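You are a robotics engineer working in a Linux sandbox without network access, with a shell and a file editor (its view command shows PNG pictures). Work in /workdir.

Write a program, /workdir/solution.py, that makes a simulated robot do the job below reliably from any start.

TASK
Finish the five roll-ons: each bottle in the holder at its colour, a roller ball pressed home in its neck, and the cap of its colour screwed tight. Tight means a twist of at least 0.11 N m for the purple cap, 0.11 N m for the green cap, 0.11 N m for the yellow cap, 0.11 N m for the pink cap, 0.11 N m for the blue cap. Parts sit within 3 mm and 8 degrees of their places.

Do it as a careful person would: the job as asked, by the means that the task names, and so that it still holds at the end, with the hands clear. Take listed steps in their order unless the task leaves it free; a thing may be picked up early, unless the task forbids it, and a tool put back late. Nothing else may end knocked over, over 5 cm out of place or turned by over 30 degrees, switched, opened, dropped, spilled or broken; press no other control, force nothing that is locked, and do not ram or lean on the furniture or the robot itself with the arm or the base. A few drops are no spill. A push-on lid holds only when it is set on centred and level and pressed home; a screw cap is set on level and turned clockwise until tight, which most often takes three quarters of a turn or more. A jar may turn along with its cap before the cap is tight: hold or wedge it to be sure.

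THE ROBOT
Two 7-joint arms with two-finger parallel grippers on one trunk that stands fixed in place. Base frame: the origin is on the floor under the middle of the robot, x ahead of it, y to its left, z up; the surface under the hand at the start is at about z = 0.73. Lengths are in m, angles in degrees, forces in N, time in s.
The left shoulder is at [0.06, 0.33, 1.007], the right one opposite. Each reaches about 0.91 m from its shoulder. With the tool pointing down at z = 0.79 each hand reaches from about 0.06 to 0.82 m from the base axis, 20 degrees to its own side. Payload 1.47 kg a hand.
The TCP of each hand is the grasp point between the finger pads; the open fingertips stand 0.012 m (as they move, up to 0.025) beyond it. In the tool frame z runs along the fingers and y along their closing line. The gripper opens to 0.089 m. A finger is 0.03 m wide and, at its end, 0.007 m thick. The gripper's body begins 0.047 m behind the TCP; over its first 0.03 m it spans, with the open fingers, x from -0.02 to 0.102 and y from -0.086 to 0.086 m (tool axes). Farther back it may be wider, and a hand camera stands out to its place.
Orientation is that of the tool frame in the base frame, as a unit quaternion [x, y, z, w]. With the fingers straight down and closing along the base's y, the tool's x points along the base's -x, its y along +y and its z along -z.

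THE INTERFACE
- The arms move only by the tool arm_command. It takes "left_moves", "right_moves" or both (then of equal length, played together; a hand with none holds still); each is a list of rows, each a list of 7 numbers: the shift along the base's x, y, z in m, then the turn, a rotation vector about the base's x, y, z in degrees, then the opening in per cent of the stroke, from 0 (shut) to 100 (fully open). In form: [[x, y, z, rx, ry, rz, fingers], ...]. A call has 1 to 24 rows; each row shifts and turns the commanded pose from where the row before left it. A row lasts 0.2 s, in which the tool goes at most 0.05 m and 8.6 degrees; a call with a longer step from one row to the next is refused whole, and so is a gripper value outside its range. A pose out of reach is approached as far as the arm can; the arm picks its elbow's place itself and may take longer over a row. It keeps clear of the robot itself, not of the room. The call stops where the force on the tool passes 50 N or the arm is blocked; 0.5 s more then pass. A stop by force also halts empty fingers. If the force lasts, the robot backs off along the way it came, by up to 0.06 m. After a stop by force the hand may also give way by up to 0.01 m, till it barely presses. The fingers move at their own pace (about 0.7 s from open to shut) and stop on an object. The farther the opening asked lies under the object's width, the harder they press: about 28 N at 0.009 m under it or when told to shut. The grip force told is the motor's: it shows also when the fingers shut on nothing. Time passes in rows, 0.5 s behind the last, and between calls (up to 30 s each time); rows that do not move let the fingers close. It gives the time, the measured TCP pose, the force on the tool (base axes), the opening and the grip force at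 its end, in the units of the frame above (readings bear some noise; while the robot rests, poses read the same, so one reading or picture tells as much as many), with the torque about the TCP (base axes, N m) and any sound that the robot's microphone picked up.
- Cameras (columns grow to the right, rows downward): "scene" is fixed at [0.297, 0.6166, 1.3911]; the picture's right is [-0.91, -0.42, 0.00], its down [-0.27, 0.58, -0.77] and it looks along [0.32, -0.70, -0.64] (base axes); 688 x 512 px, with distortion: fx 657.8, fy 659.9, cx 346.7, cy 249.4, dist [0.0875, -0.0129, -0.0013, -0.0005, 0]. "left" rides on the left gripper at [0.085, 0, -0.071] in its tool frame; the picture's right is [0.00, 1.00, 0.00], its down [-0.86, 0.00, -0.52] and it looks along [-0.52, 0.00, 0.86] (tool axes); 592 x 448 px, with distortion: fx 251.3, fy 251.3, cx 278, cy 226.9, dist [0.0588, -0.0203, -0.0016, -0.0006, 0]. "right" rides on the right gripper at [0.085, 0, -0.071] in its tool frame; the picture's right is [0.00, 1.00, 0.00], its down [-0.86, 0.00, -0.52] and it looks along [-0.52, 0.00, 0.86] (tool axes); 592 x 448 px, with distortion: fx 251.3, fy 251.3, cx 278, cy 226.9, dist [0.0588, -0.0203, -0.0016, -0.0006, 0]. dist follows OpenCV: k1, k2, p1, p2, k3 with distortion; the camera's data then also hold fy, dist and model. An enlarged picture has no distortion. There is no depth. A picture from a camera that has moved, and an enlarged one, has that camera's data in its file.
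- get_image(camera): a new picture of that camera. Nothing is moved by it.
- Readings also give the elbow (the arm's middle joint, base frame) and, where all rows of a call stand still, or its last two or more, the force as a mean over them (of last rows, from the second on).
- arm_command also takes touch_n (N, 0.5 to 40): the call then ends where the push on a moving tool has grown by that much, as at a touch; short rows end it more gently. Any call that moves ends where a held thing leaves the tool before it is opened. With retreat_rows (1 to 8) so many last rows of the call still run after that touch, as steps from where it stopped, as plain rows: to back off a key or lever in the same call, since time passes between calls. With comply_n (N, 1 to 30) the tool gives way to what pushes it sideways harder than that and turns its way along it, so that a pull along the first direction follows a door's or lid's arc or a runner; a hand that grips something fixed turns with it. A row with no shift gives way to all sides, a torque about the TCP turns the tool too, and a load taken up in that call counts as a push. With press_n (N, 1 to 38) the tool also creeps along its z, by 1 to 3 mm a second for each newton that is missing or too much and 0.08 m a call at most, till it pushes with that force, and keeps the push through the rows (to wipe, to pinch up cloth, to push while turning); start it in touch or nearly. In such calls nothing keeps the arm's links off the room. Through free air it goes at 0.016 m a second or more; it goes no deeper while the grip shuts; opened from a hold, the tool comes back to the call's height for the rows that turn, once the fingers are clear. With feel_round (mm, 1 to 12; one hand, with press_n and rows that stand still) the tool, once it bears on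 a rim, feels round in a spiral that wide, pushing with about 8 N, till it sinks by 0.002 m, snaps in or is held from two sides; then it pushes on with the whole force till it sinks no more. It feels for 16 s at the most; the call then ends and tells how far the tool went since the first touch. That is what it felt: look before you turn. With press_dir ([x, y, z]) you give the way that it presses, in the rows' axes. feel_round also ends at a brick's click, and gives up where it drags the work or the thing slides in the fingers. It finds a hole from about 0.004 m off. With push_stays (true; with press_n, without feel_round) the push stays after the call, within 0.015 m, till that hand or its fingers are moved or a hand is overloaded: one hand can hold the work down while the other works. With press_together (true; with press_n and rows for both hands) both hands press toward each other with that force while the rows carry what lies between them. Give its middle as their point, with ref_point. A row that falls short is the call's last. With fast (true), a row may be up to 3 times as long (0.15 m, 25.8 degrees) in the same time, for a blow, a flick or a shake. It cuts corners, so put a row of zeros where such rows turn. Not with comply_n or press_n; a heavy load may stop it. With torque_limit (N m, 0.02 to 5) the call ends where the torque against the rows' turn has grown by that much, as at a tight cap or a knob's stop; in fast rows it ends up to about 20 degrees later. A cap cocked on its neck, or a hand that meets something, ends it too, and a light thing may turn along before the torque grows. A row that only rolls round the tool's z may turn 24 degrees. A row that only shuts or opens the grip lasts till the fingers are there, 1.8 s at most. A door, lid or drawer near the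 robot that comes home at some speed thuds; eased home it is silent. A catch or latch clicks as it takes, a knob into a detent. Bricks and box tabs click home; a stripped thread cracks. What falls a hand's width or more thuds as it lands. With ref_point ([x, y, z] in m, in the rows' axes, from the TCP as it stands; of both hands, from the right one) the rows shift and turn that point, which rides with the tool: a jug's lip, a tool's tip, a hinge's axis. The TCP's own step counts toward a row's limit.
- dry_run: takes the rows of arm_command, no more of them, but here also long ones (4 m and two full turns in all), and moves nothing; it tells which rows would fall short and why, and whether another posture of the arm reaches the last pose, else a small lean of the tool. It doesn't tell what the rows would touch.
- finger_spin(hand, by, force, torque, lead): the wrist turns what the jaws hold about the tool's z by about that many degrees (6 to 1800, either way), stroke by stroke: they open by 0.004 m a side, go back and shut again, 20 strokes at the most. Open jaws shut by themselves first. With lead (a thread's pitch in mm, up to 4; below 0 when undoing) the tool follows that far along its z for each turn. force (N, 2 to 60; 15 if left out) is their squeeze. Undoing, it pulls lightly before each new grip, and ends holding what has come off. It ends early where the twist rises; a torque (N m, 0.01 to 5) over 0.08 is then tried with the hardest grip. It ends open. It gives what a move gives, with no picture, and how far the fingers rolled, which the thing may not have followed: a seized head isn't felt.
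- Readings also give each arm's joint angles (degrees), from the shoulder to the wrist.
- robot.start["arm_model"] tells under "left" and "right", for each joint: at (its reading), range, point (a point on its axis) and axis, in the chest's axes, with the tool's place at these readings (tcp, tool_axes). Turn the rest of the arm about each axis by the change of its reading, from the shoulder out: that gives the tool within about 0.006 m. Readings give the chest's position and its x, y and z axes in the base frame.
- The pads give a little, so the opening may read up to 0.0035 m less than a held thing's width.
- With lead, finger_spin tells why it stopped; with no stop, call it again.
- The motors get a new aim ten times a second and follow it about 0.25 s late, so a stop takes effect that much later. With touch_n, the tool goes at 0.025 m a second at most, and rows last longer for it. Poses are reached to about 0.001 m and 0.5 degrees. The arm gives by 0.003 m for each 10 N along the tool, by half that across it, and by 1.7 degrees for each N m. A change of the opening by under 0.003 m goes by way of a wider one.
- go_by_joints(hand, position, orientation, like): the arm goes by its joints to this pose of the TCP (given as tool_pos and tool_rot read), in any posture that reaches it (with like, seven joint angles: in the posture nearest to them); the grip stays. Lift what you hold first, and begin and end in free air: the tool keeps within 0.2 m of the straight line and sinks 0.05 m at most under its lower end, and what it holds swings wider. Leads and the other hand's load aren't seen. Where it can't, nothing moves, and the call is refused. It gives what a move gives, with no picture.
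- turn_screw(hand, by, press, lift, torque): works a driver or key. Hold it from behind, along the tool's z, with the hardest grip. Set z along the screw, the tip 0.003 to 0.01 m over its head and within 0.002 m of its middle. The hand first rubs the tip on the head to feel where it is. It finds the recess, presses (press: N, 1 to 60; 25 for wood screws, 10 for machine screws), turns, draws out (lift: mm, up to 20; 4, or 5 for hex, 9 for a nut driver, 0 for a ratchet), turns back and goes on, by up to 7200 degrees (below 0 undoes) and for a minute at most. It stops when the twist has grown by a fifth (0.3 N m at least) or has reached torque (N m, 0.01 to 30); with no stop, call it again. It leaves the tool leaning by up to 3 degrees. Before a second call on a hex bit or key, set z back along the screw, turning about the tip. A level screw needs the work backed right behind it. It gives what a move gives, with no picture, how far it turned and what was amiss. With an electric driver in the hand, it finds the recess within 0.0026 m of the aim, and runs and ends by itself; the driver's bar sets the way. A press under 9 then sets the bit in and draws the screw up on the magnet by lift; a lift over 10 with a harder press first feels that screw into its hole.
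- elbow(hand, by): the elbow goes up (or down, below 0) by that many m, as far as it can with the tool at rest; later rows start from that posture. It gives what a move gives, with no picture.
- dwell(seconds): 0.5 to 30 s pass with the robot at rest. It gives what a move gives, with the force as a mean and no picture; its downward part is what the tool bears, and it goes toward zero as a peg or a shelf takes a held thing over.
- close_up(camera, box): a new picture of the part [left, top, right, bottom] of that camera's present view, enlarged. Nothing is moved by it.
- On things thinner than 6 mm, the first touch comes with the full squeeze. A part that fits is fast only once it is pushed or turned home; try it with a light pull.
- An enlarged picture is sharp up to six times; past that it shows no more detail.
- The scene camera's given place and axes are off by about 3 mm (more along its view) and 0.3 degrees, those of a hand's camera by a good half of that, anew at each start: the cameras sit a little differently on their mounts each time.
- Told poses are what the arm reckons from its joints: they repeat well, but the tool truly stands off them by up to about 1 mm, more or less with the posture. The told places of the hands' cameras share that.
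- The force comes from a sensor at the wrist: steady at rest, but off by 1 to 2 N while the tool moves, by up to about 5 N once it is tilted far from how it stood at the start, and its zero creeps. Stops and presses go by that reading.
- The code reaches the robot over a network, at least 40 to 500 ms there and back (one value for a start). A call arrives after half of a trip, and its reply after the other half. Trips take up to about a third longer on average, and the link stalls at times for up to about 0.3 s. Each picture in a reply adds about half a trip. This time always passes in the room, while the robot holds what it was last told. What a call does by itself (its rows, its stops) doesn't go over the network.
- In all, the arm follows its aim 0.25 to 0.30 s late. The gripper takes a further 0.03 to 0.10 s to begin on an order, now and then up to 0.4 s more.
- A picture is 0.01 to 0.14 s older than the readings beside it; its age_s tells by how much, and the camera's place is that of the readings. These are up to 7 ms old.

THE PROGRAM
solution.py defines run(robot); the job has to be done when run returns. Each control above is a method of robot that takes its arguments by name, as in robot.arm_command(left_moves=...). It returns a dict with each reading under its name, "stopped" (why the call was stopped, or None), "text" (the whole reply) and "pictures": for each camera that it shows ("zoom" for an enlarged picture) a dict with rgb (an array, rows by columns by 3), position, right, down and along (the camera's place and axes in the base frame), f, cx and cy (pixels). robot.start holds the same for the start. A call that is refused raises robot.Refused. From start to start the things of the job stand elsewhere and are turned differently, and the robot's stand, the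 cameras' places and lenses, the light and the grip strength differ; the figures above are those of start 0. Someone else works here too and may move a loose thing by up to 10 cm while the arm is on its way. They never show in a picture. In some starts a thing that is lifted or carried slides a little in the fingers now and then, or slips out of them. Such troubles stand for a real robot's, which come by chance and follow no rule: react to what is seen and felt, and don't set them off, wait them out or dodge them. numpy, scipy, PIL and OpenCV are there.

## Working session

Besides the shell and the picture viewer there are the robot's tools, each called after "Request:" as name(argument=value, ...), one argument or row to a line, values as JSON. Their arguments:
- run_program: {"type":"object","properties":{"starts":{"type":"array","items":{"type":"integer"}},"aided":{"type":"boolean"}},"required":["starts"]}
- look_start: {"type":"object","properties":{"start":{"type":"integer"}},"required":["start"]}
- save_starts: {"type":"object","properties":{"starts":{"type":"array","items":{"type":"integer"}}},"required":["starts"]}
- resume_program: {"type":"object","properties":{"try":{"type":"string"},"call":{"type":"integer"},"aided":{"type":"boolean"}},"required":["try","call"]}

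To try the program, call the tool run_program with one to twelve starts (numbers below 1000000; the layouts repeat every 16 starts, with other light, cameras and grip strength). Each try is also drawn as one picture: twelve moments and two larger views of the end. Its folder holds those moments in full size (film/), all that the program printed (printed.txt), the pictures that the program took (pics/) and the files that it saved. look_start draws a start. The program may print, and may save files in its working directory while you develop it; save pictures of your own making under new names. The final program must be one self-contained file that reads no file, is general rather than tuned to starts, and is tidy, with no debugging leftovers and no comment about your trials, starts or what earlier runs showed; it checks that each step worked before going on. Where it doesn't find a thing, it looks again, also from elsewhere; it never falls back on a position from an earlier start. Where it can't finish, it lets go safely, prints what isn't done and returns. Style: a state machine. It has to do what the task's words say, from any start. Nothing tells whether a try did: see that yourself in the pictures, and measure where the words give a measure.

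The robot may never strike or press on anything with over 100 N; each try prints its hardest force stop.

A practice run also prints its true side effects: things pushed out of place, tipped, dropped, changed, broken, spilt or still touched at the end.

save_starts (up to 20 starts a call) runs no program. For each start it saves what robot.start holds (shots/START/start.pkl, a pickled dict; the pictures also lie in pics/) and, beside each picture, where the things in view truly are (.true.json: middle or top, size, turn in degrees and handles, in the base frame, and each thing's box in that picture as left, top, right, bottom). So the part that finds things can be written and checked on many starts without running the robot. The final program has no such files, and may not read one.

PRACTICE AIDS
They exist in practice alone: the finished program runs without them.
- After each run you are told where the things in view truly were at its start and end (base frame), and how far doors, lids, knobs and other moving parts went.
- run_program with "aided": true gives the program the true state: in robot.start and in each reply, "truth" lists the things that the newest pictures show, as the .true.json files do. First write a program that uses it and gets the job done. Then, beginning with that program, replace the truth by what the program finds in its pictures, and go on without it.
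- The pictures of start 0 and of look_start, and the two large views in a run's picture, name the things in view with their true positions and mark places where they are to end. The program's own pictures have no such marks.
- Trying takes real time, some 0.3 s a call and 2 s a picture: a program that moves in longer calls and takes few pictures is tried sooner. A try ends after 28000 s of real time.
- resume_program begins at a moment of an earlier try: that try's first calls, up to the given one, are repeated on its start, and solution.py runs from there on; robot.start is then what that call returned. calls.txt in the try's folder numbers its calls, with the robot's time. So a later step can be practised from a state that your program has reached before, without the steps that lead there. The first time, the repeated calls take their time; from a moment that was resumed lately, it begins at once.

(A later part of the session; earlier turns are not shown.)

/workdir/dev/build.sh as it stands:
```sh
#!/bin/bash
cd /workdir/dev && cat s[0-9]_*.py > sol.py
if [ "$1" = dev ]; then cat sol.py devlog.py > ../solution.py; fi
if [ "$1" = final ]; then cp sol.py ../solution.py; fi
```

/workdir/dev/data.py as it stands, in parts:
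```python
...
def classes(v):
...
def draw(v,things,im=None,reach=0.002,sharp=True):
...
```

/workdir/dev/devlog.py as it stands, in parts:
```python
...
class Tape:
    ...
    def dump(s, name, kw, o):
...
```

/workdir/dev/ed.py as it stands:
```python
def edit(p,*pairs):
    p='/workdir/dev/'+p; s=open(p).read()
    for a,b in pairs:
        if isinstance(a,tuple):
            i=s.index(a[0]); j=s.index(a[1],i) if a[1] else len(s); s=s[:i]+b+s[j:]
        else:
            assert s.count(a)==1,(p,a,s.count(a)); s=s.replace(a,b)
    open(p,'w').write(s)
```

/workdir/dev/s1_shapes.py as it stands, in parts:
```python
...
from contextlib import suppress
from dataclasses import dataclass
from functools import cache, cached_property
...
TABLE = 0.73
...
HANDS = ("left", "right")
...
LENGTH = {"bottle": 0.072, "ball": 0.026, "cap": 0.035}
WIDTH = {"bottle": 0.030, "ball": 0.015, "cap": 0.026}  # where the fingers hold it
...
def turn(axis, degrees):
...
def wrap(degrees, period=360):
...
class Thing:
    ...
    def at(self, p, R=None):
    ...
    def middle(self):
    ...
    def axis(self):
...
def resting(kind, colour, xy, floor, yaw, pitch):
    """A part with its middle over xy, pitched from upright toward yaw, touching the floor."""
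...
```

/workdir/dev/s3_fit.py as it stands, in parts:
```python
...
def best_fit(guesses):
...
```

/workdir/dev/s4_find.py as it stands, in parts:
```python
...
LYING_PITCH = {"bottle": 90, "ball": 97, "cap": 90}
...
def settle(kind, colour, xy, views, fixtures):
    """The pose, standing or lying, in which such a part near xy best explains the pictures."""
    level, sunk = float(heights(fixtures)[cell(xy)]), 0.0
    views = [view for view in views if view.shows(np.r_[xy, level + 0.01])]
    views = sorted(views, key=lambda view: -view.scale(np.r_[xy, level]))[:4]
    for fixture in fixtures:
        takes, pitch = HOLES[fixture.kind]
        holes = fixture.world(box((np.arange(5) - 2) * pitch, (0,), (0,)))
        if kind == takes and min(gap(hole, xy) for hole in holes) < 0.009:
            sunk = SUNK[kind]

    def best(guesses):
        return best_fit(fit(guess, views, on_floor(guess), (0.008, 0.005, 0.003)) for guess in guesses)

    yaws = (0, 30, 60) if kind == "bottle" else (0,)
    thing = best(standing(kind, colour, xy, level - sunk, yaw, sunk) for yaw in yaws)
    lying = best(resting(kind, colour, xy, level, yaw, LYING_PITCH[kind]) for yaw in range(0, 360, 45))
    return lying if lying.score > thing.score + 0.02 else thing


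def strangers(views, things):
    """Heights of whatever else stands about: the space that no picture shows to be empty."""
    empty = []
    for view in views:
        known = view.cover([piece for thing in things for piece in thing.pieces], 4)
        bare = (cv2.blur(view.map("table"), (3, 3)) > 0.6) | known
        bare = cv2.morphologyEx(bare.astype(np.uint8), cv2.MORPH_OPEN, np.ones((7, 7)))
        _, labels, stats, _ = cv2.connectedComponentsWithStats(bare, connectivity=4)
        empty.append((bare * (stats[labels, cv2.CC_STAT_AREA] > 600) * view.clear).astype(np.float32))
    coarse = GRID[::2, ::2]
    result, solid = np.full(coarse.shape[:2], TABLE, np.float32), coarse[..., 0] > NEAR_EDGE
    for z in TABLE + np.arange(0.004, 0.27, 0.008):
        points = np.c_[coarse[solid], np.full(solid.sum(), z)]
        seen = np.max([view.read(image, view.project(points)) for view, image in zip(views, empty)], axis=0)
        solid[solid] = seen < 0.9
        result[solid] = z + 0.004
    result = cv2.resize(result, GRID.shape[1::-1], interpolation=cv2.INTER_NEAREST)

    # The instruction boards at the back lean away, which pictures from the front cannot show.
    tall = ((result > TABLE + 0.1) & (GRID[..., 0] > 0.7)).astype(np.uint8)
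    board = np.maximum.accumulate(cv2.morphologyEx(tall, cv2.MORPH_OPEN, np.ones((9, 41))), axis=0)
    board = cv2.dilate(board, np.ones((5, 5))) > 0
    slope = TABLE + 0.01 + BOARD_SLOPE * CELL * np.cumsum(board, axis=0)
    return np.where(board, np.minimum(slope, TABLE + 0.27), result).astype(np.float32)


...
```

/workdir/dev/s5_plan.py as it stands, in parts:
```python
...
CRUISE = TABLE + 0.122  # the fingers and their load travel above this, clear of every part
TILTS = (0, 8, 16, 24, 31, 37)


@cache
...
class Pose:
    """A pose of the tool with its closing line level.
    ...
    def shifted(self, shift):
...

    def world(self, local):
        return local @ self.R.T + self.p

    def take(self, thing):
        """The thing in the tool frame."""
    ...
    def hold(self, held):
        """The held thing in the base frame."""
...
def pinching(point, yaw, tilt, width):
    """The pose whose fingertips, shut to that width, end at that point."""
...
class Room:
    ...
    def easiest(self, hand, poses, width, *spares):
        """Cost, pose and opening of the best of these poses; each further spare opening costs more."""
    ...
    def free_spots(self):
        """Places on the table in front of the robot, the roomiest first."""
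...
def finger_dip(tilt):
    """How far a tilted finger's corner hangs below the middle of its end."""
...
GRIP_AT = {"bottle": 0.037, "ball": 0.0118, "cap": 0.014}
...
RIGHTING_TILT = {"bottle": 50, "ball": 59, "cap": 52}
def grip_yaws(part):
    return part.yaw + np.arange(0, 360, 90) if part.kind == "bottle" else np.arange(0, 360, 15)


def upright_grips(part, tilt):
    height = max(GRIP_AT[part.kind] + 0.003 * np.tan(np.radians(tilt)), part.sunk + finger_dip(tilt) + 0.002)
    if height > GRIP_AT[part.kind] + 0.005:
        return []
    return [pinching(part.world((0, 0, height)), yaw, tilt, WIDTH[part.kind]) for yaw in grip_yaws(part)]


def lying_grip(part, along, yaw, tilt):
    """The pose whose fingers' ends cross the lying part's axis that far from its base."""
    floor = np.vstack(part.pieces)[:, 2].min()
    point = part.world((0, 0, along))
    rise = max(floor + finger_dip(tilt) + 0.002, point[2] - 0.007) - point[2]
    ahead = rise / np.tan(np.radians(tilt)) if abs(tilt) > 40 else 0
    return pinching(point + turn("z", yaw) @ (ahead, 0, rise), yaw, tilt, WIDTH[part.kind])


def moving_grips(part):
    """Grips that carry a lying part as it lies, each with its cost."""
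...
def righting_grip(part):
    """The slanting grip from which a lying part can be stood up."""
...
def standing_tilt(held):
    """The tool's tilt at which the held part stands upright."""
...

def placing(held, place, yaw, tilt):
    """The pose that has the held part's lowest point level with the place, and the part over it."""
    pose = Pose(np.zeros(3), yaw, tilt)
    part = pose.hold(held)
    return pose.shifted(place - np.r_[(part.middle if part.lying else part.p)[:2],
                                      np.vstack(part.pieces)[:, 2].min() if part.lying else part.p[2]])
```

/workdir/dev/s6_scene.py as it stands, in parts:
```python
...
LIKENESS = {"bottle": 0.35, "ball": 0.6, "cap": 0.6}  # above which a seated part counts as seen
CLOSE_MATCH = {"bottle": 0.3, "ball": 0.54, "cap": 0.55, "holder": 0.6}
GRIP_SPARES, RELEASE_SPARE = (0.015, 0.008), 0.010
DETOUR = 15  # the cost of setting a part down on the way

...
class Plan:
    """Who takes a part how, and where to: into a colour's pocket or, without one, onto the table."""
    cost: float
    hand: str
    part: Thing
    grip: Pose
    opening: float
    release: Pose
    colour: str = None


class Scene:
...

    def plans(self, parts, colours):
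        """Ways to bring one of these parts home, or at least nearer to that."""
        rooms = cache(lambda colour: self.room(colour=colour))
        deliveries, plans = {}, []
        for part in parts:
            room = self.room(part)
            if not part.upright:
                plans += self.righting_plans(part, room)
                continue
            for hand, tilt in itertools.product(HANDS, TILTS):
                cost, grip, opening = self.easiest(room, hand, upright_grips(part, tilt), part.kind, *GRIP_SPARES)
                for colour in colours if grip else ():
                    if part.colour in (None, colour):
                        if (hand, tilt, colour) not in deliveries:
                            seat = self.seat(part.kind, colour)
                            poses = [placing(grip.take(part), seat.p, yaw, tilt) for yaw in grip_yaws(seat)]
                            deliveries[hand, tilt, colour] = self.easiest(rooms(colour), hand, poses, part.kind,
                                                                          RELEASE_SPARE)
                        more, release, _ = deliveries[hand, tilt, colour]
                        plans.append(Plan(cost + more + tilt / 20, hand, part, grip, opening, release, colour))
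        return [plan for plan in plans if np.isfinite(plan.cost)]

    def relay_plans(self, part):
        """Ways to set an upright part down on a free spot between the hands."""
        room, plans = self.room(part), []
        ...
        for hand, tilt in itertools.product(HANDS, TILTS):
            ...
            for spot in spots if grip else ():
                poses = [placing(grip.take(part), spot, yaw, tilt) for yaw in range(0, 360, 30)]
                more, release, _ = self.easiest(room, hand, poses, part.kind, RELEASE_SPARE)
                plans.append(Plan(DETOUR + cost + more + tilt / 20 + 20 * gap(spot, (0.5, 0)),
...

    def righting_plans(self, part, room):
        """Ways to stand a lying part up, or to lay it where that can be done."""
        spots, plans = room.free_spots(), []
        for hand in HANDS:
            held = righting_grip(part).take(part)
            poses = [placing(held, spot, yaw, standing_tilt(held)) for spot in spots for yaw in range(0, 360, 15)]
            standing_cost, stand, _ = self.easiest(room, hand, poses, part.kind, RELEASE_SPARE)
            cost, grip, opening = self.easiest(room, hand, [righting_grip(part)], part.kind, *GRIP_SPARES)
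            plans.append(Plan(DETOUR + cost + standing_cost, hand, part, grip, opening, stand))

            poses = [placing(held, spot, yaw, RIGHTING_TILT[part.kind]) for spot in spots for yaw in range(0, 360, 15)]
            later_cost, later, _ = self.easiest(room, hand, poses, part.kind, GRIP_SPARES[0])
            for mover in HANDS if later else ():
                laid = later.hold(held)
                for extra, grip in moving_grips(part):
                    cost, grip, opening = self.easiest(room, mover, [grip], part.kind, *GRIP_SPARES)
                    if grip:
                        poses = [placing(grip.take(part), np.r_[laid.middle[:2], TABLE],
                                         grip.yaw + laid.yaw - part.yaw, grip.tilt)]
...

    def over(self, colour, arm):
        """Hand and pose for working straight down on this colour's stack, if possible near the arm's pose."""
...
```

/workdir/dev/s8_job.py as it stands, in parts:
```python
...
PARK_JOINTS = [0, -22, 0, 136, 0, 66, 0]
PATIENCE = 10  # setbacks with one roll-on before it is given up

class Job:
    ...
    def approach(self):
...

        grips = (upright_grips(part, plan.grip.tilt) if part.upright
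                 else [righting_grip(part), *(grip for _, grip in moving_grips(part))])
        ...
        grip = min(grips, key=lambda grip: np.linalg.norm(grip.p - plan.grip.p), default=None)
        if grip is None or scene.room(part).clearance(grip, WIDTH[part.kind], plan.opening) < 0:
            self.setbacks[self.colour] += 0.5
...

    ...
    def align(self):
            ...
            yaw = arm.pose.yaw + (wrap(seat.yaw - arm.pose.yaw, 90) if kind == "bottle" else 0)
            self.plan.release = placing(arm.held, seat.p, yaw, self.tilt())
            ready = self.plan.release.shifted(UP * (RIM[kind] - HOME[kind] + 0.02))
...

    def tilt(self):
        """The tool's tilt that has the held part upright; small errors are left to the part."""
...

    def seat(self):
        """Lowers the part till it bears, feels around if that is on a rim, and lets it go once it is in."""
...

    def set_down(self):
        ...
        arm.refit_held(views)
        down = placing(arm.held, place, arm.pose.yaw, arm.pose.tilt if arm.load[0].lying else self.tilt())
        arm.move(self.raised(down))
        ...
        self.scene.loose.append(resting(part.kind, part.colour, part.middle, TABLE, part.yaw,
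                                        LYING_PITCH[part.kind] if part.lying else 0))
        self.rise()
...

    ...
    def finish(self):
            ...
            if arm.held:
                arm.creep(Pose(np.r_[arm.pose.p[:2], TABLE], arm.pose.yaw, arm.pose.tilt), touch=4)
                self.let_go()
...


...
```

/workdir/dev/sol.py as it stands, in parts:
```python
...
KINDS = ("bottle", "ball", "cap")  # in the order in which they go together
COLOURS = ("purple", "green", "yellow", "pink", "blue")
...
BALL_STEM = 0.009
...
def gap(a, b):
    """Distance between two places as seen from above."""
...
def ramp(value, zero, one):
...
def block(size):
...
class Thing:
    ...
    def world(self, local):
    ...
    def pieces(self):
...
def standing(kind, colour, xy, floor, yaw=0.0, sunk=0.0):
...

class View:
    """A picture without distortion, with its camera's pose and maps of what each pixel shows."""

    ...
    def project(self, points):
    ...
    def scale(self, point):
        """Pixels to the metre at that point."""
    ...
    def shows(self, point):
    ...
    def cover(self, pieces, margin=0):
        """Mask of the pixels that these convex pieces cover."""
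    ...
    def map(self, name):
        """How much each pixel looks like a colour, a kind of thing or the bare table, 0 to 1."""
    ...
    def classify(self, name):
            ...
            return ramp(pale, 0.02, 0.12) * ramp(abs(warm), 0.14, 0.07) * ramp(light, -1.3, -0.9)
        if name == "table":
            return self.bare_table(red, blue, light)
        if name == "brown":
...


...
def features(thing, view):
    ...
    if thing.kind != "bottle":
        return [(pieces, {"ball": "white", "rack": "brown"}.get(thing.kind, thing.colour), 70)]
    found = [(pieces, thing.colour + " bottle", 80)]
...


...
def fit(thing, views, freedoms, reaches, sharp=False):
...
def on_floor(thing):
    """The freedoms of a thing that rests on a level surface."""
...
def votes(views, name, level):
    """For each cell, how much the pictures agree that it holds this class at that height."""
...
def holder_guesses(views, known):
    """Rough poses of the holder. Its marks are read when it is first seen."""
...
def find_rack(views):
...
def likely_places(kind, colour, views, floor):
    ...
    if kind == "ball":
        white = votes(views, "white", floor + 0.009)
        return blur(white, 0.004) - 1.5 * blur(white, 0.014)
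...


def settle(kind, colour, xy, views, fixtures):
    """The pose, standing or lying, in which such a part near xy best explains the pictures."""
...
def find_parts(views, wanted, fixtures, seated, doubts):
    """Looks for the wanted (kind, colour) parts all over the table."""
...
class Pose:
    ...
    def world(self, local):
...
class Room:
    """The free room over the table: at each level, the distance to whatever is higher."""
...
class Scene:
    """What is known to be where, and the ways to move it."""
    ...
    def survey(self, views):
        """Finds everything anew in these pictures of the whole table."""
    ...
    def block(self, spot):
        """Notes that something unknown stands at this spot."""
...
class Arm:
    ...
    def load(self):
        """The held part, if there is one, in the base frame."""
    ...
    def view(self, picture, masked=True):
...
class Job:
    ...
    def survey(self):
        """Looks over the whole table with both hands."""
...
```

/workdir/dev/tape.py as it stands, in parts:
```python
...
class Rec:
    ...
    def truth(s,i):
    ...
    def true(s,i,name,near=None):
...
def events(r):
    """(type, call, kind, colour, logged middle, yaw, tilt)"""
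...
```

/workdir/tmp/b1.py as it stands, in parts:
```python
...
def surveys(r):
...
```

```bash
cd /workdir && cat > tmp/c7.py <<'E'
import sys; sys.path.insert(0,'/workdir/dev'); sys.path.insert(0,'/workdir/tmp')
from b1 import *
r=Rec('014_start14')
S=surveys(r)
for I in S[:5]:
    V=[r.view(i) for i in I]; k=find_rack(V); print(I[0],k.p,k.yaw,k.score)
V=[r.view(i) for i in S[0]]; k=find_rack(V)
ims=[]
for i in (161,186):
    v=r.view(i); ims+= [cv2.resize(draw(v,[k]),(440,333)), cv2.resize(classes(v),(440,333))]
for v in sorted(V,key=lambda v:-v.scale(k.p)*v.shows(k.p))[:2]:
    c=v.project(k.world((-0.04,0,0.016))).astype(int); sl=(slice(max(c[1]-60,0),c[1]+60),slice(max(c[0]-80,0),c[0]+80))
    ims+=[cv2.resize(draw(v,[k],sharp=False)[sl],(440,333)),cv2.resize(classes(v)[sl],(440,333))]
cv2.imwrite('tmp/a.png',np.vstack([np.hstack(ims[0::2]),np.hstack(ims[1::2])]))
E
python3 tmp/c7.py
```

```text
8 [0.67   0.0412 0.73  ] 89.83246196223581 0.80848396
164 [0.6702 0.0418 0.73  ] 89.97147995617397 0.93124586
214 [0.6702 0.041  0.73  ] 89.97999832528907 0.9676873
284 [0.6701 0.041  0.73  ] 89.76599640792372 0.8171262
307 [0.6701 0.0419 0.73  ] 89.9117141949855 0.9318078
```

View /workdir/tmp/a.png

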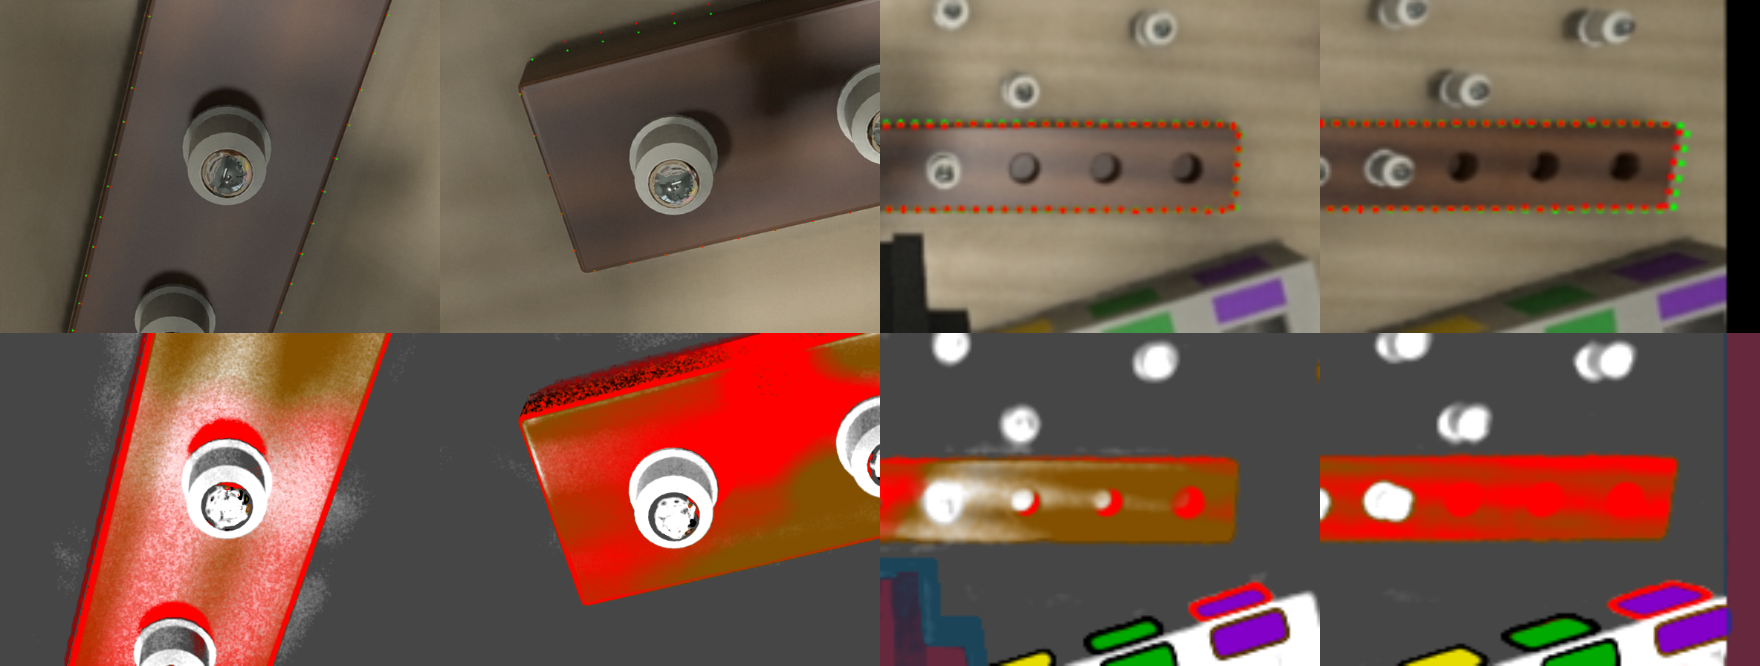

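```bash
cd /workdir && cat > tmp/d1.py <<'E'
# colour statistics of balls, rack and table in close looks and surveys
import sys; sys.path.insert(0,'/workdir/dev'); sys.path.insert(0,'/workdir/tmp')
from b1 import *
RUNS=[f'011_start{s}' for s in range(8)]+[f'014_start{s}' for s in range(8,16)]
if __name__=='__main__':
  out={}
  for run in RUNS[int(sys.argv[1])::2]:
    r=Rec(run); I=surveys(r)[0]; V=[r.view(i) for i in I]
    T=[]
    for i in I+[0]:
        for t in r.truth(i):
            if t['name']=='roller ball' and not any(gap(t['centre'],u['centre'])<.005 for u in T): T.append(t)
    C=[(e[1],e[4],r.view(e[1]-1),r.view(e[1]),r.true(e[1],'roller ball',e[4])) for e in events(r) if e[0]=='refit' and e[2]=='ball']
    for v in V+[c[k] for c in C for k in (2,3)]: v.rgb=v.rgb.astype(np.float16); v.clear=v.clear.astype(np.float16)
    pickle.dump((V,T,C),open(f'tmp/balls_{run}.pkl','wb'))
E
(python3 tmp/d1.py 0 & python3 tmp/d1.py 1; wait); du -sh tmp; cat > tmp/d2.py <<'E'
import sys; sys.path.insert(0,'/workdir/tmp')
from d1 import *
def loadb(run):
    V,T,C=pickle.load(open(f'tmp/balls_{run}.pkl','rb'))
    for v in V+[c[k] for c in C for k in (2,3)]: v.rgb=v.rgb.astype('f4'); v.clear=v.clear.astype('f4')
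    return V,T,C
def tb(t):
    c=t['centre']; sunk=BALL_STEM*(c[2]>0.747)
    return standing('ball',None,c,c[2]-0.013,0,sunk)
if __name__=='__main__':
  for run in RUNS:
    V,T,C=loadb(run); k=find_rack(V); B=[];K=[]
    for v in V+[c[3] for c in C]:
        red,blue,light=v.tones; f=np.dstack([.83*blue-.55*red,.83*red+.55*blue,light])
        top=k.world(block((0.21,0.036,0))+(0,0,.016))
        m=v.cover([top])&(v.clear>.9)&~v.cover([p for t in T for p in tb(t).pieces],v.focal[0]*.02)&(v.map('white')>.3)
        if v in V or 1: K.append(f[m])
    for c in C:
        if c[4]['tilt']<5 and gap(c[1],c[4]['centre'])<.002:
            v=c[3]; red,blue,light=v.tones; f=np.dstack([.83*blue-.55*red,.83*red+.55*blue,light]); b=tb(c[4]); b.p[:2]=c[1][:2]
            m=v.cover(b.pieces[1:]); m=m&~cv2.erode(m.astype('u1'),np.ones((21,21))).astype(bool)&cv2.erode(m.astype('u1'),np.ones((7,7))).astype(bool); B.append(f[m])
    B=np.vstack(B); K=np.vstack(K)
    q=lambda A:' '.join(str(np.percentile(A[:,j],(10,50,90)).round(2)) for j in range(3)) if len(A) else ''
    print(run[4:],'ball',q(B),'| sheen',len(K),q(K))
E
python3 tmp/d2.py
```

```text
705M	tmp
start0 ball [0.12 0.16 0.18] [-0.03 -0.01  0.  ] [-0.28 -0.03  0.16] | sheen 16307 [0.06 0.09 0.11] [0.07 0.09 0.1 ] [-0.91 -0.22 -0.09]
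start1 ball [0.11 0.16 0.19] [-0.02 -0.    0.01] [-0.19  0.2   0.5 ] | sheen 1180 [0.07 0.09 0.12] [0.07 0.09 0.1 ] [-0.66 -0.27 -0.17]
start2 ball [0.1  0.15 0.16] [-0.02 -0.01  0.  ] [-0.53 -0.26  0.02] | sheen 42074 [0.07 0.1  0.16] [0.06 0.08 0.1 ] [-0.73 -0.59 -0.21]
start3 ball [0.09 0.15 0.18] [-0.02 -0.01  0.01] [-0.47 -0.07  0.18] | sheen 1034 [0.06 0.08 0.1 ] [0.06 0.08 0.09] [-0.98 -0.34 -0.22]
start4 ball [0.1  0.15 0.18] [-0.03 -0.01  0.  ] [-0.33  0.03  0.23] | sheen 1836 [0.07 0.09 0.12] [0.07 0.09 0.1 ] [-0.51 -0.28 -0.13]
start5 ball [0.12 0.16 0.18] [-0.03 -0.01  0.  ] [-0.28  0.04  0.32] | sheen 14468 [0.08 0.12 0.16] [0.07 0.09 0.11] [-0.78 -0.51 -0.39]
start6 ball [0.12 0.15 0.17] [-0.02 -0.01  0.  ] [-0.32 -0.11  0.09] | sheen 10417 [0.06 0.07 0.08] [0.08 0.09 0.1 ] [-0.25 -0.1   0.05]
start7 ball [0.1  0.17 0.19] [-0.02 -0.    0.01] [-0.3   0.17  0.53] | sheen 1858 [0.08 0.14 0.18] [0.07 0.09 0.1 ] [-1.12 -1.   -0.26]
start8 ball [0.1  0.15 0.16] [-0.03 -0.01  0.  ] [-0.45 -0.16  0.17] | sheen 6798 [0.08 0.11 0.19] [0.07 0.1  0.11] [-0.93 -0.48 -0.32]
start9 ball [0.1  0.15 0.17] [-0.02 -0.    0.01] [-0.47 -0.18  0.02] | sheen 38987 [0.08 0.1  0.15] [0.06 0.09 0.1 ] [-0.74 -0.63 -0.24]
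start10 ball [0.09 0.15 0.18] [-0.02 -0.    0.01] [-0.39 -0.    0.2 ] | sheen 1634 [0.06 0.08 0.11] [0.06 0.08 0.09] [-1.01 -0.26 -0.08]
start11 ball [0.09 0.14 0.16] [-0.02 -0.01  0.  ] [-0.51 -0.19  0.02] | sheen 22011 [0.06 0.08 0.11] [0.08 0.09 0.1 ] [-0.86 -0.71 -0.39]
start12 ball [0.1  0.15 0.18] [-0.02 -0.01  0.  ] [-0.44 -0.13  0.08] | sheen 4996 [0.07 0.11 0.13] [0.06 0.08 0.1 ] [-1.14 -1.01 -0.18]
start13 ball [0.1  0.16 0.18] [-0.02 -0.    0.01] [-0.39 -0.07  0.22] | sheen 2402 [0.06 0.09 0.11] [0.07 0.09 0.1 ] [-0.51 -0.21 -0.16]
start14 ball [0.08 0.14 0.17] [-0.02 -0.01  0.  ] [-0.4  -0.05  0.15] | sheen 57297 [0.07 0.1  0.13] [0.07 0.08 0.1 ] [-0.61 -0.54 -0.4 ]
start15 ball [0.09 0.15 0.17] [-0.03 -0.01  0.  ] [-0.38 -0.05  0.28] | sheen 2793 [0.07 0.09 0.11] [0.07 0.09 0.11] [-1.03 -0.58 -0.23]
```

```bash
cd /workdir/dev && python3 - <<'E'
from ed import edit
edit('s2_view.py',('''        if name == "table":
''','''        if name == "ball":  # a purer white than the sheen on the rack
            return ramp(pale, 0.02, PALE) * ramp(abs(warm), *WARM) * ramp(light, -1.3, -0.9)
        if name == "table":
'''),('class View:','PALE, WARM = 0.12, (0.075, 0.04)\n\nclass View:'))
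edit('s3_fit.py',('{"ball": "white", "rack": "brown"}','{"ball": "ball", "rack": "brown"}'))
edit('s4_find.py',('white = votes(views, "white", floor + 0.009)','white = votes(views, "ball", floor + 0.009)'))
E
./build.sh; cd ..; cat > tmp/d3.py <<'E'
import sys; sys.path.insert(0,'/workdir/tmp')
from d2 import *
import sol
sol.PALE=float(sys.argv[1]); sol.WARM=(float(sys.argv[2]),float(sys.argv[3]))
ST=[];SF=[];CT=[];CF=[];E=[];miss=0
for run in RUNS:
    V,T,C=loadb(run); k=find_rack(V); g=holder_guesses(V,None)[0]; H=fit(g,V,on_floor(g),(.01,.006,.004))
    P=find_parts(V,[('ball',None)]*8,[H,k],[],[])
    for t in T:
        m=[p for p in P if gap(p.middle,t['centre'])<.006]
        if m: ST.append(m[0].score); E.append(gap(m[0].middle,t['centre'])*1e3)
        else: miss+=1; print('miss',run,t['centre'])
    SF+=[p.score for p in P if all(gap(p.middle,t['centre'])>.006 for t in T)]
    for i,p,w,z,t in C:
        real=gap(p,t['centre'])<.012
        b=settle('ball',None,(np.array(t['centre'][:2])+.002) if real else p[:2],[w,z],[H,k]); b=fit(b,[w,z],on_floor(b),(.0015,.001),True)
        (CT if real else CF).append(b.score)
        if real and (gap(b.middle,t['centre'])>.0018 or b.lying!=(t['tilt']>45)): print('bad',run,i,b.middle-t['centre'],b.lying)
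f=lambda a:np.round(a,2)
print(sys.argv[1:],'survey true',f(np.sort(ST)[:8]),f(np.median(ST)),'false',f(np.sort(SF)[-6:]),len(SF),'err',f(np.sort(E)[-3:]),'\n   close true',f(np.sort(CT)[:6]),f(np.median(CT)),'false',f(np.sort(CF)[-5:]))
E
(python3 tmp/d3.py .12 .14 .07 > tmp/o1.txt & python3 tmp/d3.py .12 .075 .04 > tmp/o2.txt; wait); cat tmp/o1.txt tmp/o2.txt; (python3 tmp/d3.py .09 .075 .04 > tmp/o1.txt & python3 tmp/d3.py .10 .06 .03 > tmp/o2.txt; wait); cat tmp/o1.txt tmp/o2.txt
```

```text
bad 011_start1 170 [-0.0011 -0.0017  0.    ] False
bad 011_start1 216 [-0.0006 -0.0017  0.    ] False
bad 014_start9 203 [-0.0009 -0.0018  0.    ] False
bad 014_start14 161 [0.0046 0.0032 0.0044] True
['.12', '.14', '.07'] survey true [0.65 0.66 0.66 0.67 0.68 0.7  0.72 0.72] 0.84 false [0.68 0.68 0.68 0.68 0.69 0.69] 47 err [2.92 3.   3.7 ] 
   close true [0.16 0.46 0.63 0.66 0.71 0.71] 0.92 false [0.37 0.39 0.43 0.45 0.45]
bad 011_start1 170 [-0.0011 -0.0017  0.    ] False
bad 011_start1 216 [-0.0006 -0.0017  0.    ] False
bad 014_start9 203 [-0.0009 -0.0018  0.    ] False
bad 014_start10 245 [0.0001 0.0021 0.0004] True
['.12', '.075', '.04'] survey true [0.67 0.68 0.71 0.72 0.72 0.74 0.75 0.75] 0.87 false [0.67 0.67 0.68 0.68 0.69 0.7 ] 47 err [2.64 3.   3.02] 
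   close true [0.53 0.63 0.66 0.71 0.74 0.75] 0.92 false [0.38 0.39 0.43 0.45 0.45]
bad 011_start1 170 [-0.0011 -0.0017  0.    ] False
bad 011_start1 216 [-0.0006 -0.0017  0.    ] False
bad 014_start9 203 [-0.0009 -0.0018  0.    ] False
['.09', '.075', '.04'] survey true [0.7  0.7  0.75 0.76 0.77 0.77 0.78 0.8 ] 0.9 false [0.67 0.67 0.67 0.68 0.69 0.7 ] 47 err [2.7  3.07 3.15] 
   close true [0.59 0.7  0.72 0.74 0.79 0.82] 0.94 false [0.49 0.5  0.51 0.51 0.55]
bad 011_start1 170 [-0.001  -0.0017  0.    ] False
bad 011_start1 216 [-0.0006 -0.0017  0.    ] False
bad 014_start9 203 [-0.0009 -0.0018  0.    ] False
bad 014_start10 245 [0.0001 0.0018 0.0004] True
['.10', '.06', '.03'] survey true [0.69 0.7  0.73 0.74 0.74 0.76 0.77 0.78] 0.9 false [0.68 0.68 0.68 0.69 0.7  0.71] 47 err [2.61 2.81 2.82] 
   close true [0.68 0.7  0.74 0.76 0.8  0.8 ] 0.93 false [0.47 0.48 0.48 0.5  0.53]
```

```bash
cd /workdir/dev && python3 - <<'E'
from ed import edit
edit('s2_view.py',('PALE, WARM = 0.12, (0.075, 0.04)\n\nclass View:','class View:'),
('ramp(pale, 0.02, PALE) * ramp(abs(warm), *WARM)','ramp(pale, 0.02, 0.10) * ramp(abs(warm), 0.06, 0.03)'))
edit('s3_fit.py',('{"ball": "ball", "rack": "brown"}','{"ball": "ball", "rack": "brown"}'))
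edit('s1_shapes.py',('''    def world(self, local):
        return np.asarray(local)''','''    def flipped(self):
        """The part in the same place, end for end."""
        return self.at(self.world((0, 0, LENGTH[self.kind])), self.R @ turn("y", 180))

    def world(self, local):
        return np.asarray(local)'''))
edit('s4_find.py',
(("    yaws = (0, 30, 60) if kind","def strangers("),'''    def lie(middle, yaw):
        return resting(kind, colour, middle, level, yaw, LYING_PITCH[kind])

    yaws = (0, 30, 60) if kind == "bottle" else (0,)
    upright = best(standing(kind, colour, xy, level - sunk, yaw, sunk) for yaw in yaws)
    fallen = best(lie(xy, yaw) for yaw in range(0, 360, 45))
    fallen = best(lie(fallen.middle + fallen.axis * shift * LENGTH[kind], fallen.yaw + half)
                  for shift in (0, -0.2, 0.2) for half in (0, 180))
    if kind == "bottle":
        fallen = best_fit([fallen, best([resting(kind, colour, upright.p, level, upright.yaw, 180)])])
    return fallen if fallen.score > upright.score + 0.02 else upright


'''),
('"""The pose, standing or lying, in which','"""The pose, standing or fallen, in which'))
edit('s5_plan.py',
(("def upright_grips(part, tilt):","def lying_grip("),'''def upright_grips(part, tilt, aside):
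    """Grips on a standing part, which sits that far off the middle of the pads."""
    height = max(GRIP_AT[part.kind] + 0.003 * np.tan(np.radians(tilt)), part.sunk + finger_dip(tilt) + 0.002)
    if height > GRIP_AT[part.kind] + 0.005:
        return []
    return [pinching(part.world((0, 0, height)) + turn("z", yaw) @ (aside, 0, aside * np.tan(np.radians(tilt))),
                     yaw, tilt, WIDTH[part.kind]) for yaw in grip_yaws(part)]


'''),
(("def placing(held, place, yaw, tilt):",None),'''def placing(held, place, yaw, tilt):
    """The pose that has the held part resting on the place."""
    pose = Pose(np.zeros(3), yaw, tilt)
    part = pose.hold(held)
    foot = part.p if part.upright else np.r_[part.middle[:2], np.vstack(part.pieces)[:, 2].min()]
    return pose.shifted(place - foot)


def laying_grips(part):
    """The slanting grips from which a part that stands on its head can be laid down."""
    flat = resting(part.kind, part.colour, part.p, TABLE, 0, 90)
    held = righting_grip(flat).take(flat)
    return [placing(held, part.flipped().p, yaw, standing_tilt(held)) for yaw in grip_yaws(part)]


def following(grip, before, after):
    """The grip, carried along to where the part truly is; None if it is not much as was thought."""
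    spin = wrap(after.yaw - before.yaw, 90) if after.lying or after.kind == "bottle" else 0
    if before.axis @ after.axis < 0.95 or abs(spin) > 15 or gap(before.middle, after.middle) > 0.012:
        return None
    return Pose(after.middle + turn("z", spin) @ (grip.p - before.middle), grip.yaw + spin, grip.tilt)
'''),
("TILTS = (0, 8, 16, 24, 31, 37)\n","TILTS = (0, 8, 16, 24, 31, 37)\nASIDES = (0, -0.006, 0.006)\n"))
edit('s6_scene.py',
('"ball": 0.54, "cap": 0.55','"ball": 0.6, "cap": 0.55'),
(("    def plans(self, parts, colours):","    def righting_plans("),'''    def upright_plans(self, part, room):
        """The best grip on a standing part for each hand and tilt, as plans that lead nowhere yet."""
        for hand, tilt in itertools.product(HANDS, TILTS):
            options = []
            for aside in ASIDES:
                cost, grip, opening = self.easiest(room, hand, upright_grips(part, tilt, aside), part.kind, *GRIP_SPARES)
                options.append(Plan(cost + tilt / 20 + 1.5 * (aside != 0), hand, part, grip, opening))
            yield from sorted((plan for plan in options if plan.grip), key=lambda plan: plan.cost)[:1]

    def onto(self, plan, room, places, yaws, tilt):
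        """The plan, carried on to the easiest way of setting its part on one of these places."""
        held = plan.grip.take(plan.part)
        poses = [placing(held, place, yaw, tilt) for place in places for yaw in yaws]
        cost, release, _ = self.easiest(room, plan.hand, poses, held.kind, RELEASE_SPARE)
        return replace(plan, cost=plan.cost + cost, release=release)

    def plans(self, parts, colours):
        """Ways to bring one of these parts home, or at least nearer to that."""
        rooms, plans = cache(lambda colour: self.room(colour=colour)), []
        for part in parts:
            room = self.room(part)
            if not part.upright:
                plans += self.righting_plans(part, room) if part.lying else self.laying_plans(part, room)
                continue
            for plan, colour in itertools.product(self.upright_plans(part, room), colours):
                seat = self.seat(part.kind, colour)
                free = all(other is part or gap(other.middle, seat.p) > 0.02 for other in self.loose)
                if free and part.colour in (None, colour):
                    plans.append(self.onto(replace(plan, colour=colour), rooms(colour), [seat.p], grip_yaws(seat),
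                                           plan.grip.tilt))
        return [plan for plan in plans if np.isfinite(plan.cost)]

    def relay_plans(self, part):
        """Ways to set an upright part down on a free spot between the hands."""
        room = self.room(part)
        spots = [spot for spot in room.free_spots() if gap(spot, part.middle) > 0.06]
        plans = [self.onto(replace(plan, cost=plan.cost + 20 * gap(spot, (0.5, 0))), room, [spot], ANY_YAW, plan.grip.tilt)
                 for plan in self.upright_plans(part, room) for spot in spots]
        return [plan for plan in plans if np.isfinite(plan.cost)]

    def laying_plans(self, part, room):
        """Ways to lay a part down that stands on its head."""
        for hand in HANDS:
            cost, grip, opening = self.easiest(room, hand, laying_grips(part), part.kind, *GRIP_SPARES)
            if grip:
                yield self.onto(Plan(DETOUR + cost, hand, part, grip, opening), room, room.free_spots(), ANY_YAW,
                                RIGHTING_TILT[part.kind])

'''),
(("    def righting_plans(","    def over("),'''    def righting_plans(self, part, room):
        """Ways to stand a lying part up, or to lay it where that can be done."""
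        spots, slanting = room.free_spots(), righting_grip(part)
        held = slanting.take(part)
        for hand in HANDS:
            standing_up = self.onto(Plan(DETOUR, hand, part, slanting), room, spots, ANY_YAW, standing_tilt(held))
            cost, _, opening = self.easiest(room, hand, [slanting], part.kind, *GRIP_SPARES)
            yield replace(standing_up, cost=standing_up.cost + cost, opening=opening)

            later = self.onto(standing_up, room, spots, ANY_YAW, slanting.tilt)
            for mover, (extra, grip) in itertools.product(HANDS if later.release else (), moving_grips(part)):
                cost, grip, opening = self.easiest(room, mover, [grip], part.kind, *GRIP_SPARES)
                if grip:
                    laid = later.release.hold(held)
                    yield self.onto(Plan(later.cost + 4 + extra + cost, mover, part, grip, opening), room,
                                    [np.r_[laid.middle[:2], TABLE]], [grip.yaw + laid.yaw - part.yaw], grip.tilt)

'''),
("""    opening: float
    release: Pose
""","""    opening: float = None
    release: Pose = None
"""),
("DETOUR = 15  #","ANY_YAW = range(0, 360, 15)\nDETOUR = 15  #"))
edit('s1_shapes.py',("from dataclasses import dataclass","from dataclasses import dataclass, replace"))
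edit('s5_plan.py',("else np.arange(0, 360, 15)","else ANY_YAW"),("ASIDES = (0","ANY_YAW = range(0, 360, 15)\nASIDES = (0"))
edit('s6_scene.py',("ANY_YAW = range(0, 360, 15)\n",""))
edit('s8_job.py',
(("        grips = (upright_grips(part, plan.grip.tilt)","        if grip is None or"),"        grip = following(plan.grip, plan.part, part)\n"),
("placing(arm.held, seat.p, yaw, self.tilt())","placing(arm.held, seat.p, yaw, self.plan.release.tilt)"),
(("    def tilt(self):","    def seat(self):"),""),
("arm.pose.yaw, arm.pose.tilt if arm.load[0].lying else self.tilt())","arm.pose.yaw, arm.pose.tilt)"),
("""                                        LYING_PITCH[part.kind] if part.lying else 0))""","""                                        LYING_PITCH[part.kind] if part.lying else 0 if part.upright else 180))"""),
("for yaw in range(0, 360, 30)]\n            release","for yaw in ANY_YAW]\n            release"),
("PATIENCE = 10 ","PATIENCE = 16 "))
E
./build.sh; cd ..; cat > tmp/d4.py <<'E'
# lying / inverted bottle fits
import sys,time; sys.path.insert(0,'/workdir/dev'); sys.path.insert(0,'/workdir/tmp')
from b1 import *
r=Rec('014_start8')
for I in surveys(r)[1:4]:
    V=[r.view(i) for i in I]; t=r.true(I[-1],'green bottle') if any(t['name']=='green bottle' for t in r.truth(I[-1])) else [r.true(i,'green bottle') for i in I if any(t['name']=='green bottle' for t in r.truth(i))][-1]
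    t0=time.time(); P=find_parts(V,[('bottle','green')],[],[],[])
    print('survey',I[0],t['centre'],t['yaw'],t['tilt'],[(p.middle.round(4),round(p.yaw),p.axis[2].round(),round(p.score,2)) for p in P],round(time.time()-t0,1))
for e in events(r):
    if e[0]=='refit' and e[3]=='green':
        i=e[1]; V=[r.view(i-1),r.view(i)]; t=r.true(i,'green bottle')
        p=settle('bottle','green',e[4][:2],V,[]); p=fit(p,V,on_floor(p),(.0015,.001),True)
        print(i,((p.middle-t['centre'])*1e3).round(1),round(p.yaw),p.axis[2].round(),round(p.score,2),t['yaw'],t['tilt'])
E
python3 tmp/d4.py
```

```text
survey 119 [0.642, 0.263, 0.745] 57.0 90 [(array([0.641 , 0.2643, 0.7447]), 150, np.float64(0.0), np.float32(0.56))] 1.3
survey 168 [0.642, 0.263, 0.745] 57.0 90 [(array([0.6414, 0.264 , 0.7447]), 146, np.float64(0.0), np.float32(0.59))] 1.4
survey 253 [0.375, -0.318, 0.745] -69.0 90 [(array([ 0.3754, -0.318 ,  0.7447]), -158, np.float64(0.0), np.float32(0.57))] 1.1
111 [-0.4  0.3  0. ] -6 1.0 0.75 84.0 0
194 [-1.   1.  -0.3] 147 0.0 0.64 57.0 90
213 [-0.3  0.2 -0.3] 120 0.0 0.8 30.0 90
219 [-0.7  1.  -0.3] 121 0.0 0.65 30.0 90
225 [-0.4  0.1 -0.3] 120 0.0 0.76 30.0 90
244 [-0.1 -0.1  0. ] 0 -1.0 0.8 -90.0 180
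284 [-0.2 -0.6 -0.3] -159 0.0 0.67 -69.0 90
302 [-0.8  0.2 -0.3] -165 0.0 0.67 -75.0 90
319 [-0.2  0.7  0. ] -30 1.0 0.69 -120.0 0
581 [  72.2 -340.8  -12. ] -1 -1.0 0.26 179.0 0
```

```bash
cd /workdir && cat > tmp/p3.py <<'E'
# first surveys of the 16 layouts -> scenes; also checks close refits of bottles
import sys,time; sys.path.insert(0,'/workdir/dev'); sys.path.insert(0,'/workdir/tmp')
from d1 import *
for run in RUNS[int(sys.argv[1])::2]:
    r=Rec(run); I=surveys(r)[0]; V=[r.view(i) for i in I]; sc=Scene(); t0=time.time(); sc.survey(V); dt=time.time()-t0
    bad=[]
    for p in sc.loose:
        T=[t for i in I+[0] for t in r.truth(i) if t['name']==str(p)]; t=min(T,key=lambda t:gap(t['centre'],p.middle))
        if gap(t['centre'],p.middle)>.004 or abs(np.degrees(np.arccos(p.axis[2].clip(-1,1)))-t['tilt'])>10: bad.append((str(p),p.middle.round(3),p.axis[2].round(1),round(float(p.score),2)))
    for e in events(r):
        if e[0]=='refit' and e[2]=='bottle':
            i=e[1]; t=r.true(i,e[3]+' bottle')
            if gap(t['centre'],e[4])>.02: continue
            p=settle('bottle',e[3],e[4][:2],[r.view(i-1),r.view(i)],sc.fixtures)
            if abs(np.degrees(np.arccos(p.axis[2].clip(-1,1)))-t['tilt'])>10: bad.append(('close',i))
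    print(run,len(sc.loose),round(dt),bad,flush=True)
    pickle.dump((sc.holder,sc.rack,sc.loose,sc.strangers),open(f'tmp/scene_{run[9:]}.pkl','wb'))
E
(python3 tmp/p3.py 0 > tmp/o1.txt & python3 tmp/p3.py 1 > tmp/o2.txt; wait); cat tmp/o1.txt tmp/o2.txt
cat > tmp/p4.py <<'E'
import sys,time,pickle; sys.path.insert(0,'/workdir/dev')
from data import *
def scene(s):
    sc=Scene(); sc.holder,sc.rack,sc.loose,sc.strangers=pickle.load(open(f'/workdir/tmp/scene_{s}.pkl','rb')); sc.overhead=Room(sc.strangers); return sc
def step(sc,hand):
    level=min(sc.filled.values()); colours=[c for c in COLOURS if sc.filled[c]==level]
    parts=[p for p in sc.loose if p.kind==KINDS[level]]
    plans=sc.plans(parts,colours)
    if not plans:
        nb=[o for o in sc.loose if any(gap(o.middle,p.middle)<0.07 for p in parts)]
        plans=[pl for p in nb if p.upright for pl in sc.relay_plans(p)]
    if not plans: return None,'STUCK '+str([(str(p),p.middle.round(3),round(p.yaw),p.axis[2].round()) for p in parts])
    pl=min(plans,key=lambda p:p.cost+0.5*(p.hand!=hand))
    h=pl.grip.take(pl.part); h.sunk=0
    s=f"{pl.part.kind[:3]}{pl.hand[0].upper()}{pl.cost:.0f}/t{pl.grip.tilt:.0f}"+('' if pl.opening>WIDTH[pl.part.kind]+.01 else 'n')+('a' if pl.part.upright and abs(gap(pinching(pl.grip.p,0,0,0).p,pl.grip.p)+h.world((0,0,GRIP_AT[h.kind]))[0])>.003 else '')+('' if pl.colour else f'>{pl.release.p[:2].round(2)}y{pl.release.yaw:.0f}t{pl.release.tilt:.0f}')
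    sc.loose.remove(pl.part)
    if pl.colour: sc.filled[pl.colour]+=1
    else:
        p=pl.release.hold(h); sc.loose.append(resting(p.kind,p.colour,p.middle,TABLE,p.yaw,LYING_PITCH[p.kind] if p.lying else 0 if p.upright else 180))
    return pl,s
if __name__=='__main__':
  for s in map(int,sys.argv[1:]):
    sc=scene(s); out=[]; t0=time.time(); hand='left'
    for k in range(24):
        if min(sc.filled.values())==3: break
        pl,txt=step(sc,hand); out.append(txt)
        if not pl: break
        hand=pl.hand
    print(s,f'{time.time()-t0:.0f}s',' '.join(out),flush=True)
E
(python3 tmp/p4.py 0 2 4 6 8 10 12 14 > tmp/o1.txt & python3 tmp/p4.py 1 3 5 7 9 11 13 15 > tmp/o2.txt; wait); cat tmp/o1.txt tmp/o2.txt
```

```text
011_start0 15 10 []
011_start2 15 10 []
011_start4 15 9 []
011_start6 15 9 []
014_start8 15 10 [('close', 86)]
014_start10 15 10 []
014_start12 15 10 []
014_start14 15 10 []
011_start1 15 10 [('roller ball', array([0.729, 0.177, 0.743]), np.float64(1.0), 0.84)]
011_start3 15 10 []
011_start5 15 10 []
011_start7 15 10 [('close', 75)]
014_start9 15 11 []
014_start11 15 10 []
014_start13 15 10 []
014_start15 15 10 []
0 14s botL0/t0 botL0/t0 botL1/t8 botL1/t16 botL1/t16 balL1/t24 balR1/t16 balR1/t16 balR2/t31 balL16/t59>[0.38 0.13]y330t-38 balR0/t0 capR0/t0 capR0/t0 capR0/t0 capR0/t8 capR0/t8
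2 13s botL0/t0 botL0/t0 botL0/t0 botL0/t0 botL1/t8 balL0/t0 balL0/t0 balL0/t8 balR0/t0 balR1/t16 capR0/t0 capR0/t0 capR0/t0 capR0/t0 capR0/t0
4 13s botL0/t0 botL0/t0 botL0/t0 botL0/t0 botL0/t0 balL0/t8 balR0/t0 balR1/t16 balR1/t16 balR2/t31 capR0/t0 capR0/t0 capR0/t0 capR0/t0 capR0/t0
6 13s botL0/t0 botL0/t0 botL0/t0 botL1/t0 botL2/t16 balL0/t8 balR0/t8 balR1/t16 balR3/t37 balR4/t37 capR0/t0 capR0/t0 capR0/t0 capR0/t8 capR1/t8
8 14s botL0/t0 botL0/t0 botL1/t0 botL0/t0 botL1/t8 balL0/t0 balR0/t0 balR1/t24 balR2/t16a balR4/t16a capR0/t0 capR0/t0 capR0/t0 capR0/t8 capR1/t8
10 14s botL0/t0 botL0/t0 botL0/t0 botL0/t0 botL2/t24 balL0/t0 balR0/t0 balR0/t0 balL1/t16 balL21/t0>[0.53 0.21]y-60t0 balR17/t59>[0.38 0.17]y345t-38 balR0/t0 capR0/t0 capR0/t0 capR0/t0 capR0/t0 capR0/t0
12 14s botL0/t0 botL0/t0 botL1/t0 botL1/t0 botL0/t0 balL0/t0 balL0/t0 balL1/t16 balR1/t8 balR1/t16 capR0/t0 capR0/t0 capR0/t0 capR0/t0 capR0/t0
14 14s botL0/t0 botL0/t0 botL0/t0 botL0/t0 botL0/t0 balL0/t0 balL0/t0 balL1/t16 balR1/t16 balL4/t8a capL0/t0 capR0/t0 capR0/t0 capR0/t0 capR1/t16
1 14s botL0/t0 botL0/t0 botL0/t0 botL1/t0 botL2/t24 balL0/t0 balL1/t8 balL1/t16 balL1/t16 balR1/t16 capR0/t0 capR0/t0 capR0/t0 capR0/t0 capR0/t8
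3 13s botL0/t0 botL0/t0 botL0/t0 botL0/t0 botL0/t0 balL0/t0 balL0/t0 balR0/t0 balR1/t8 balR1/t16 capR0/t0 capR0/t0 capR0/t0 capR0/t0 capR1/t8
5 13s botL0/t0 botL0/t0 botL0/t0 botL0/t0 botL0/t0 balL0/t0 balL0/t0 balL0/t8 balR0/t0 balR0/t0 capR0/t0 capR0/t0 capR0/t0 capR0/t0 capR0/t0
7 13s botL0/t0 botL0/t0 botL0/t0 botL0/t0 botL1/t16 balL0/t0 balL0/t8 balL1/t16 balR1/t8 balR2/t24 capR0/t0 capR0/t0 capR0/t0 capR0/t0 capR0/t0
9 14s botL0/t0 botL0/t0 botL0/t0 botL0/t0 botL0/t0 balL0/t0 balL0/t8 balL1/t16 balR1/t16 balR1/t16 capR0/t0 capR0/t0 capR0/t0 capR0/t0 capR0/t0
11 14s botL0/t0 botL0/t0 botL0/t0 botL0/t0 botL1/t0 balL0/t0 balL0/t0 balL0/t0 balL0/t0 balR25/t0>[ 0.62 -0.3 ]y285t0 balR16/t59>[ 0.43 -0.24]y15t-38 balR0/t0 capR0/t0 capR0/t0 capR0/t0 capR0/t8 capL0/t0
13 14s botL0/t0 botL0/t0 botL0/t0 botL0/t0 botL1/t0 balL0/t8 balL1/t8 balL1/t16 balR1/t8 balL1/t24 capL0/t0 capL0/t8 capR0/t0 capR0/t8 capR1/t16
15 14s botL0/t0 botL1/t8 botL1/t8 botL1/t16 botL1/t16 balL0/t8 balL1/t16 balR1/t8 balR0/t8 balL1/t24 capL0/t0 capR0/t0 capR0/t0 capR0/t8 capR2/t24
```

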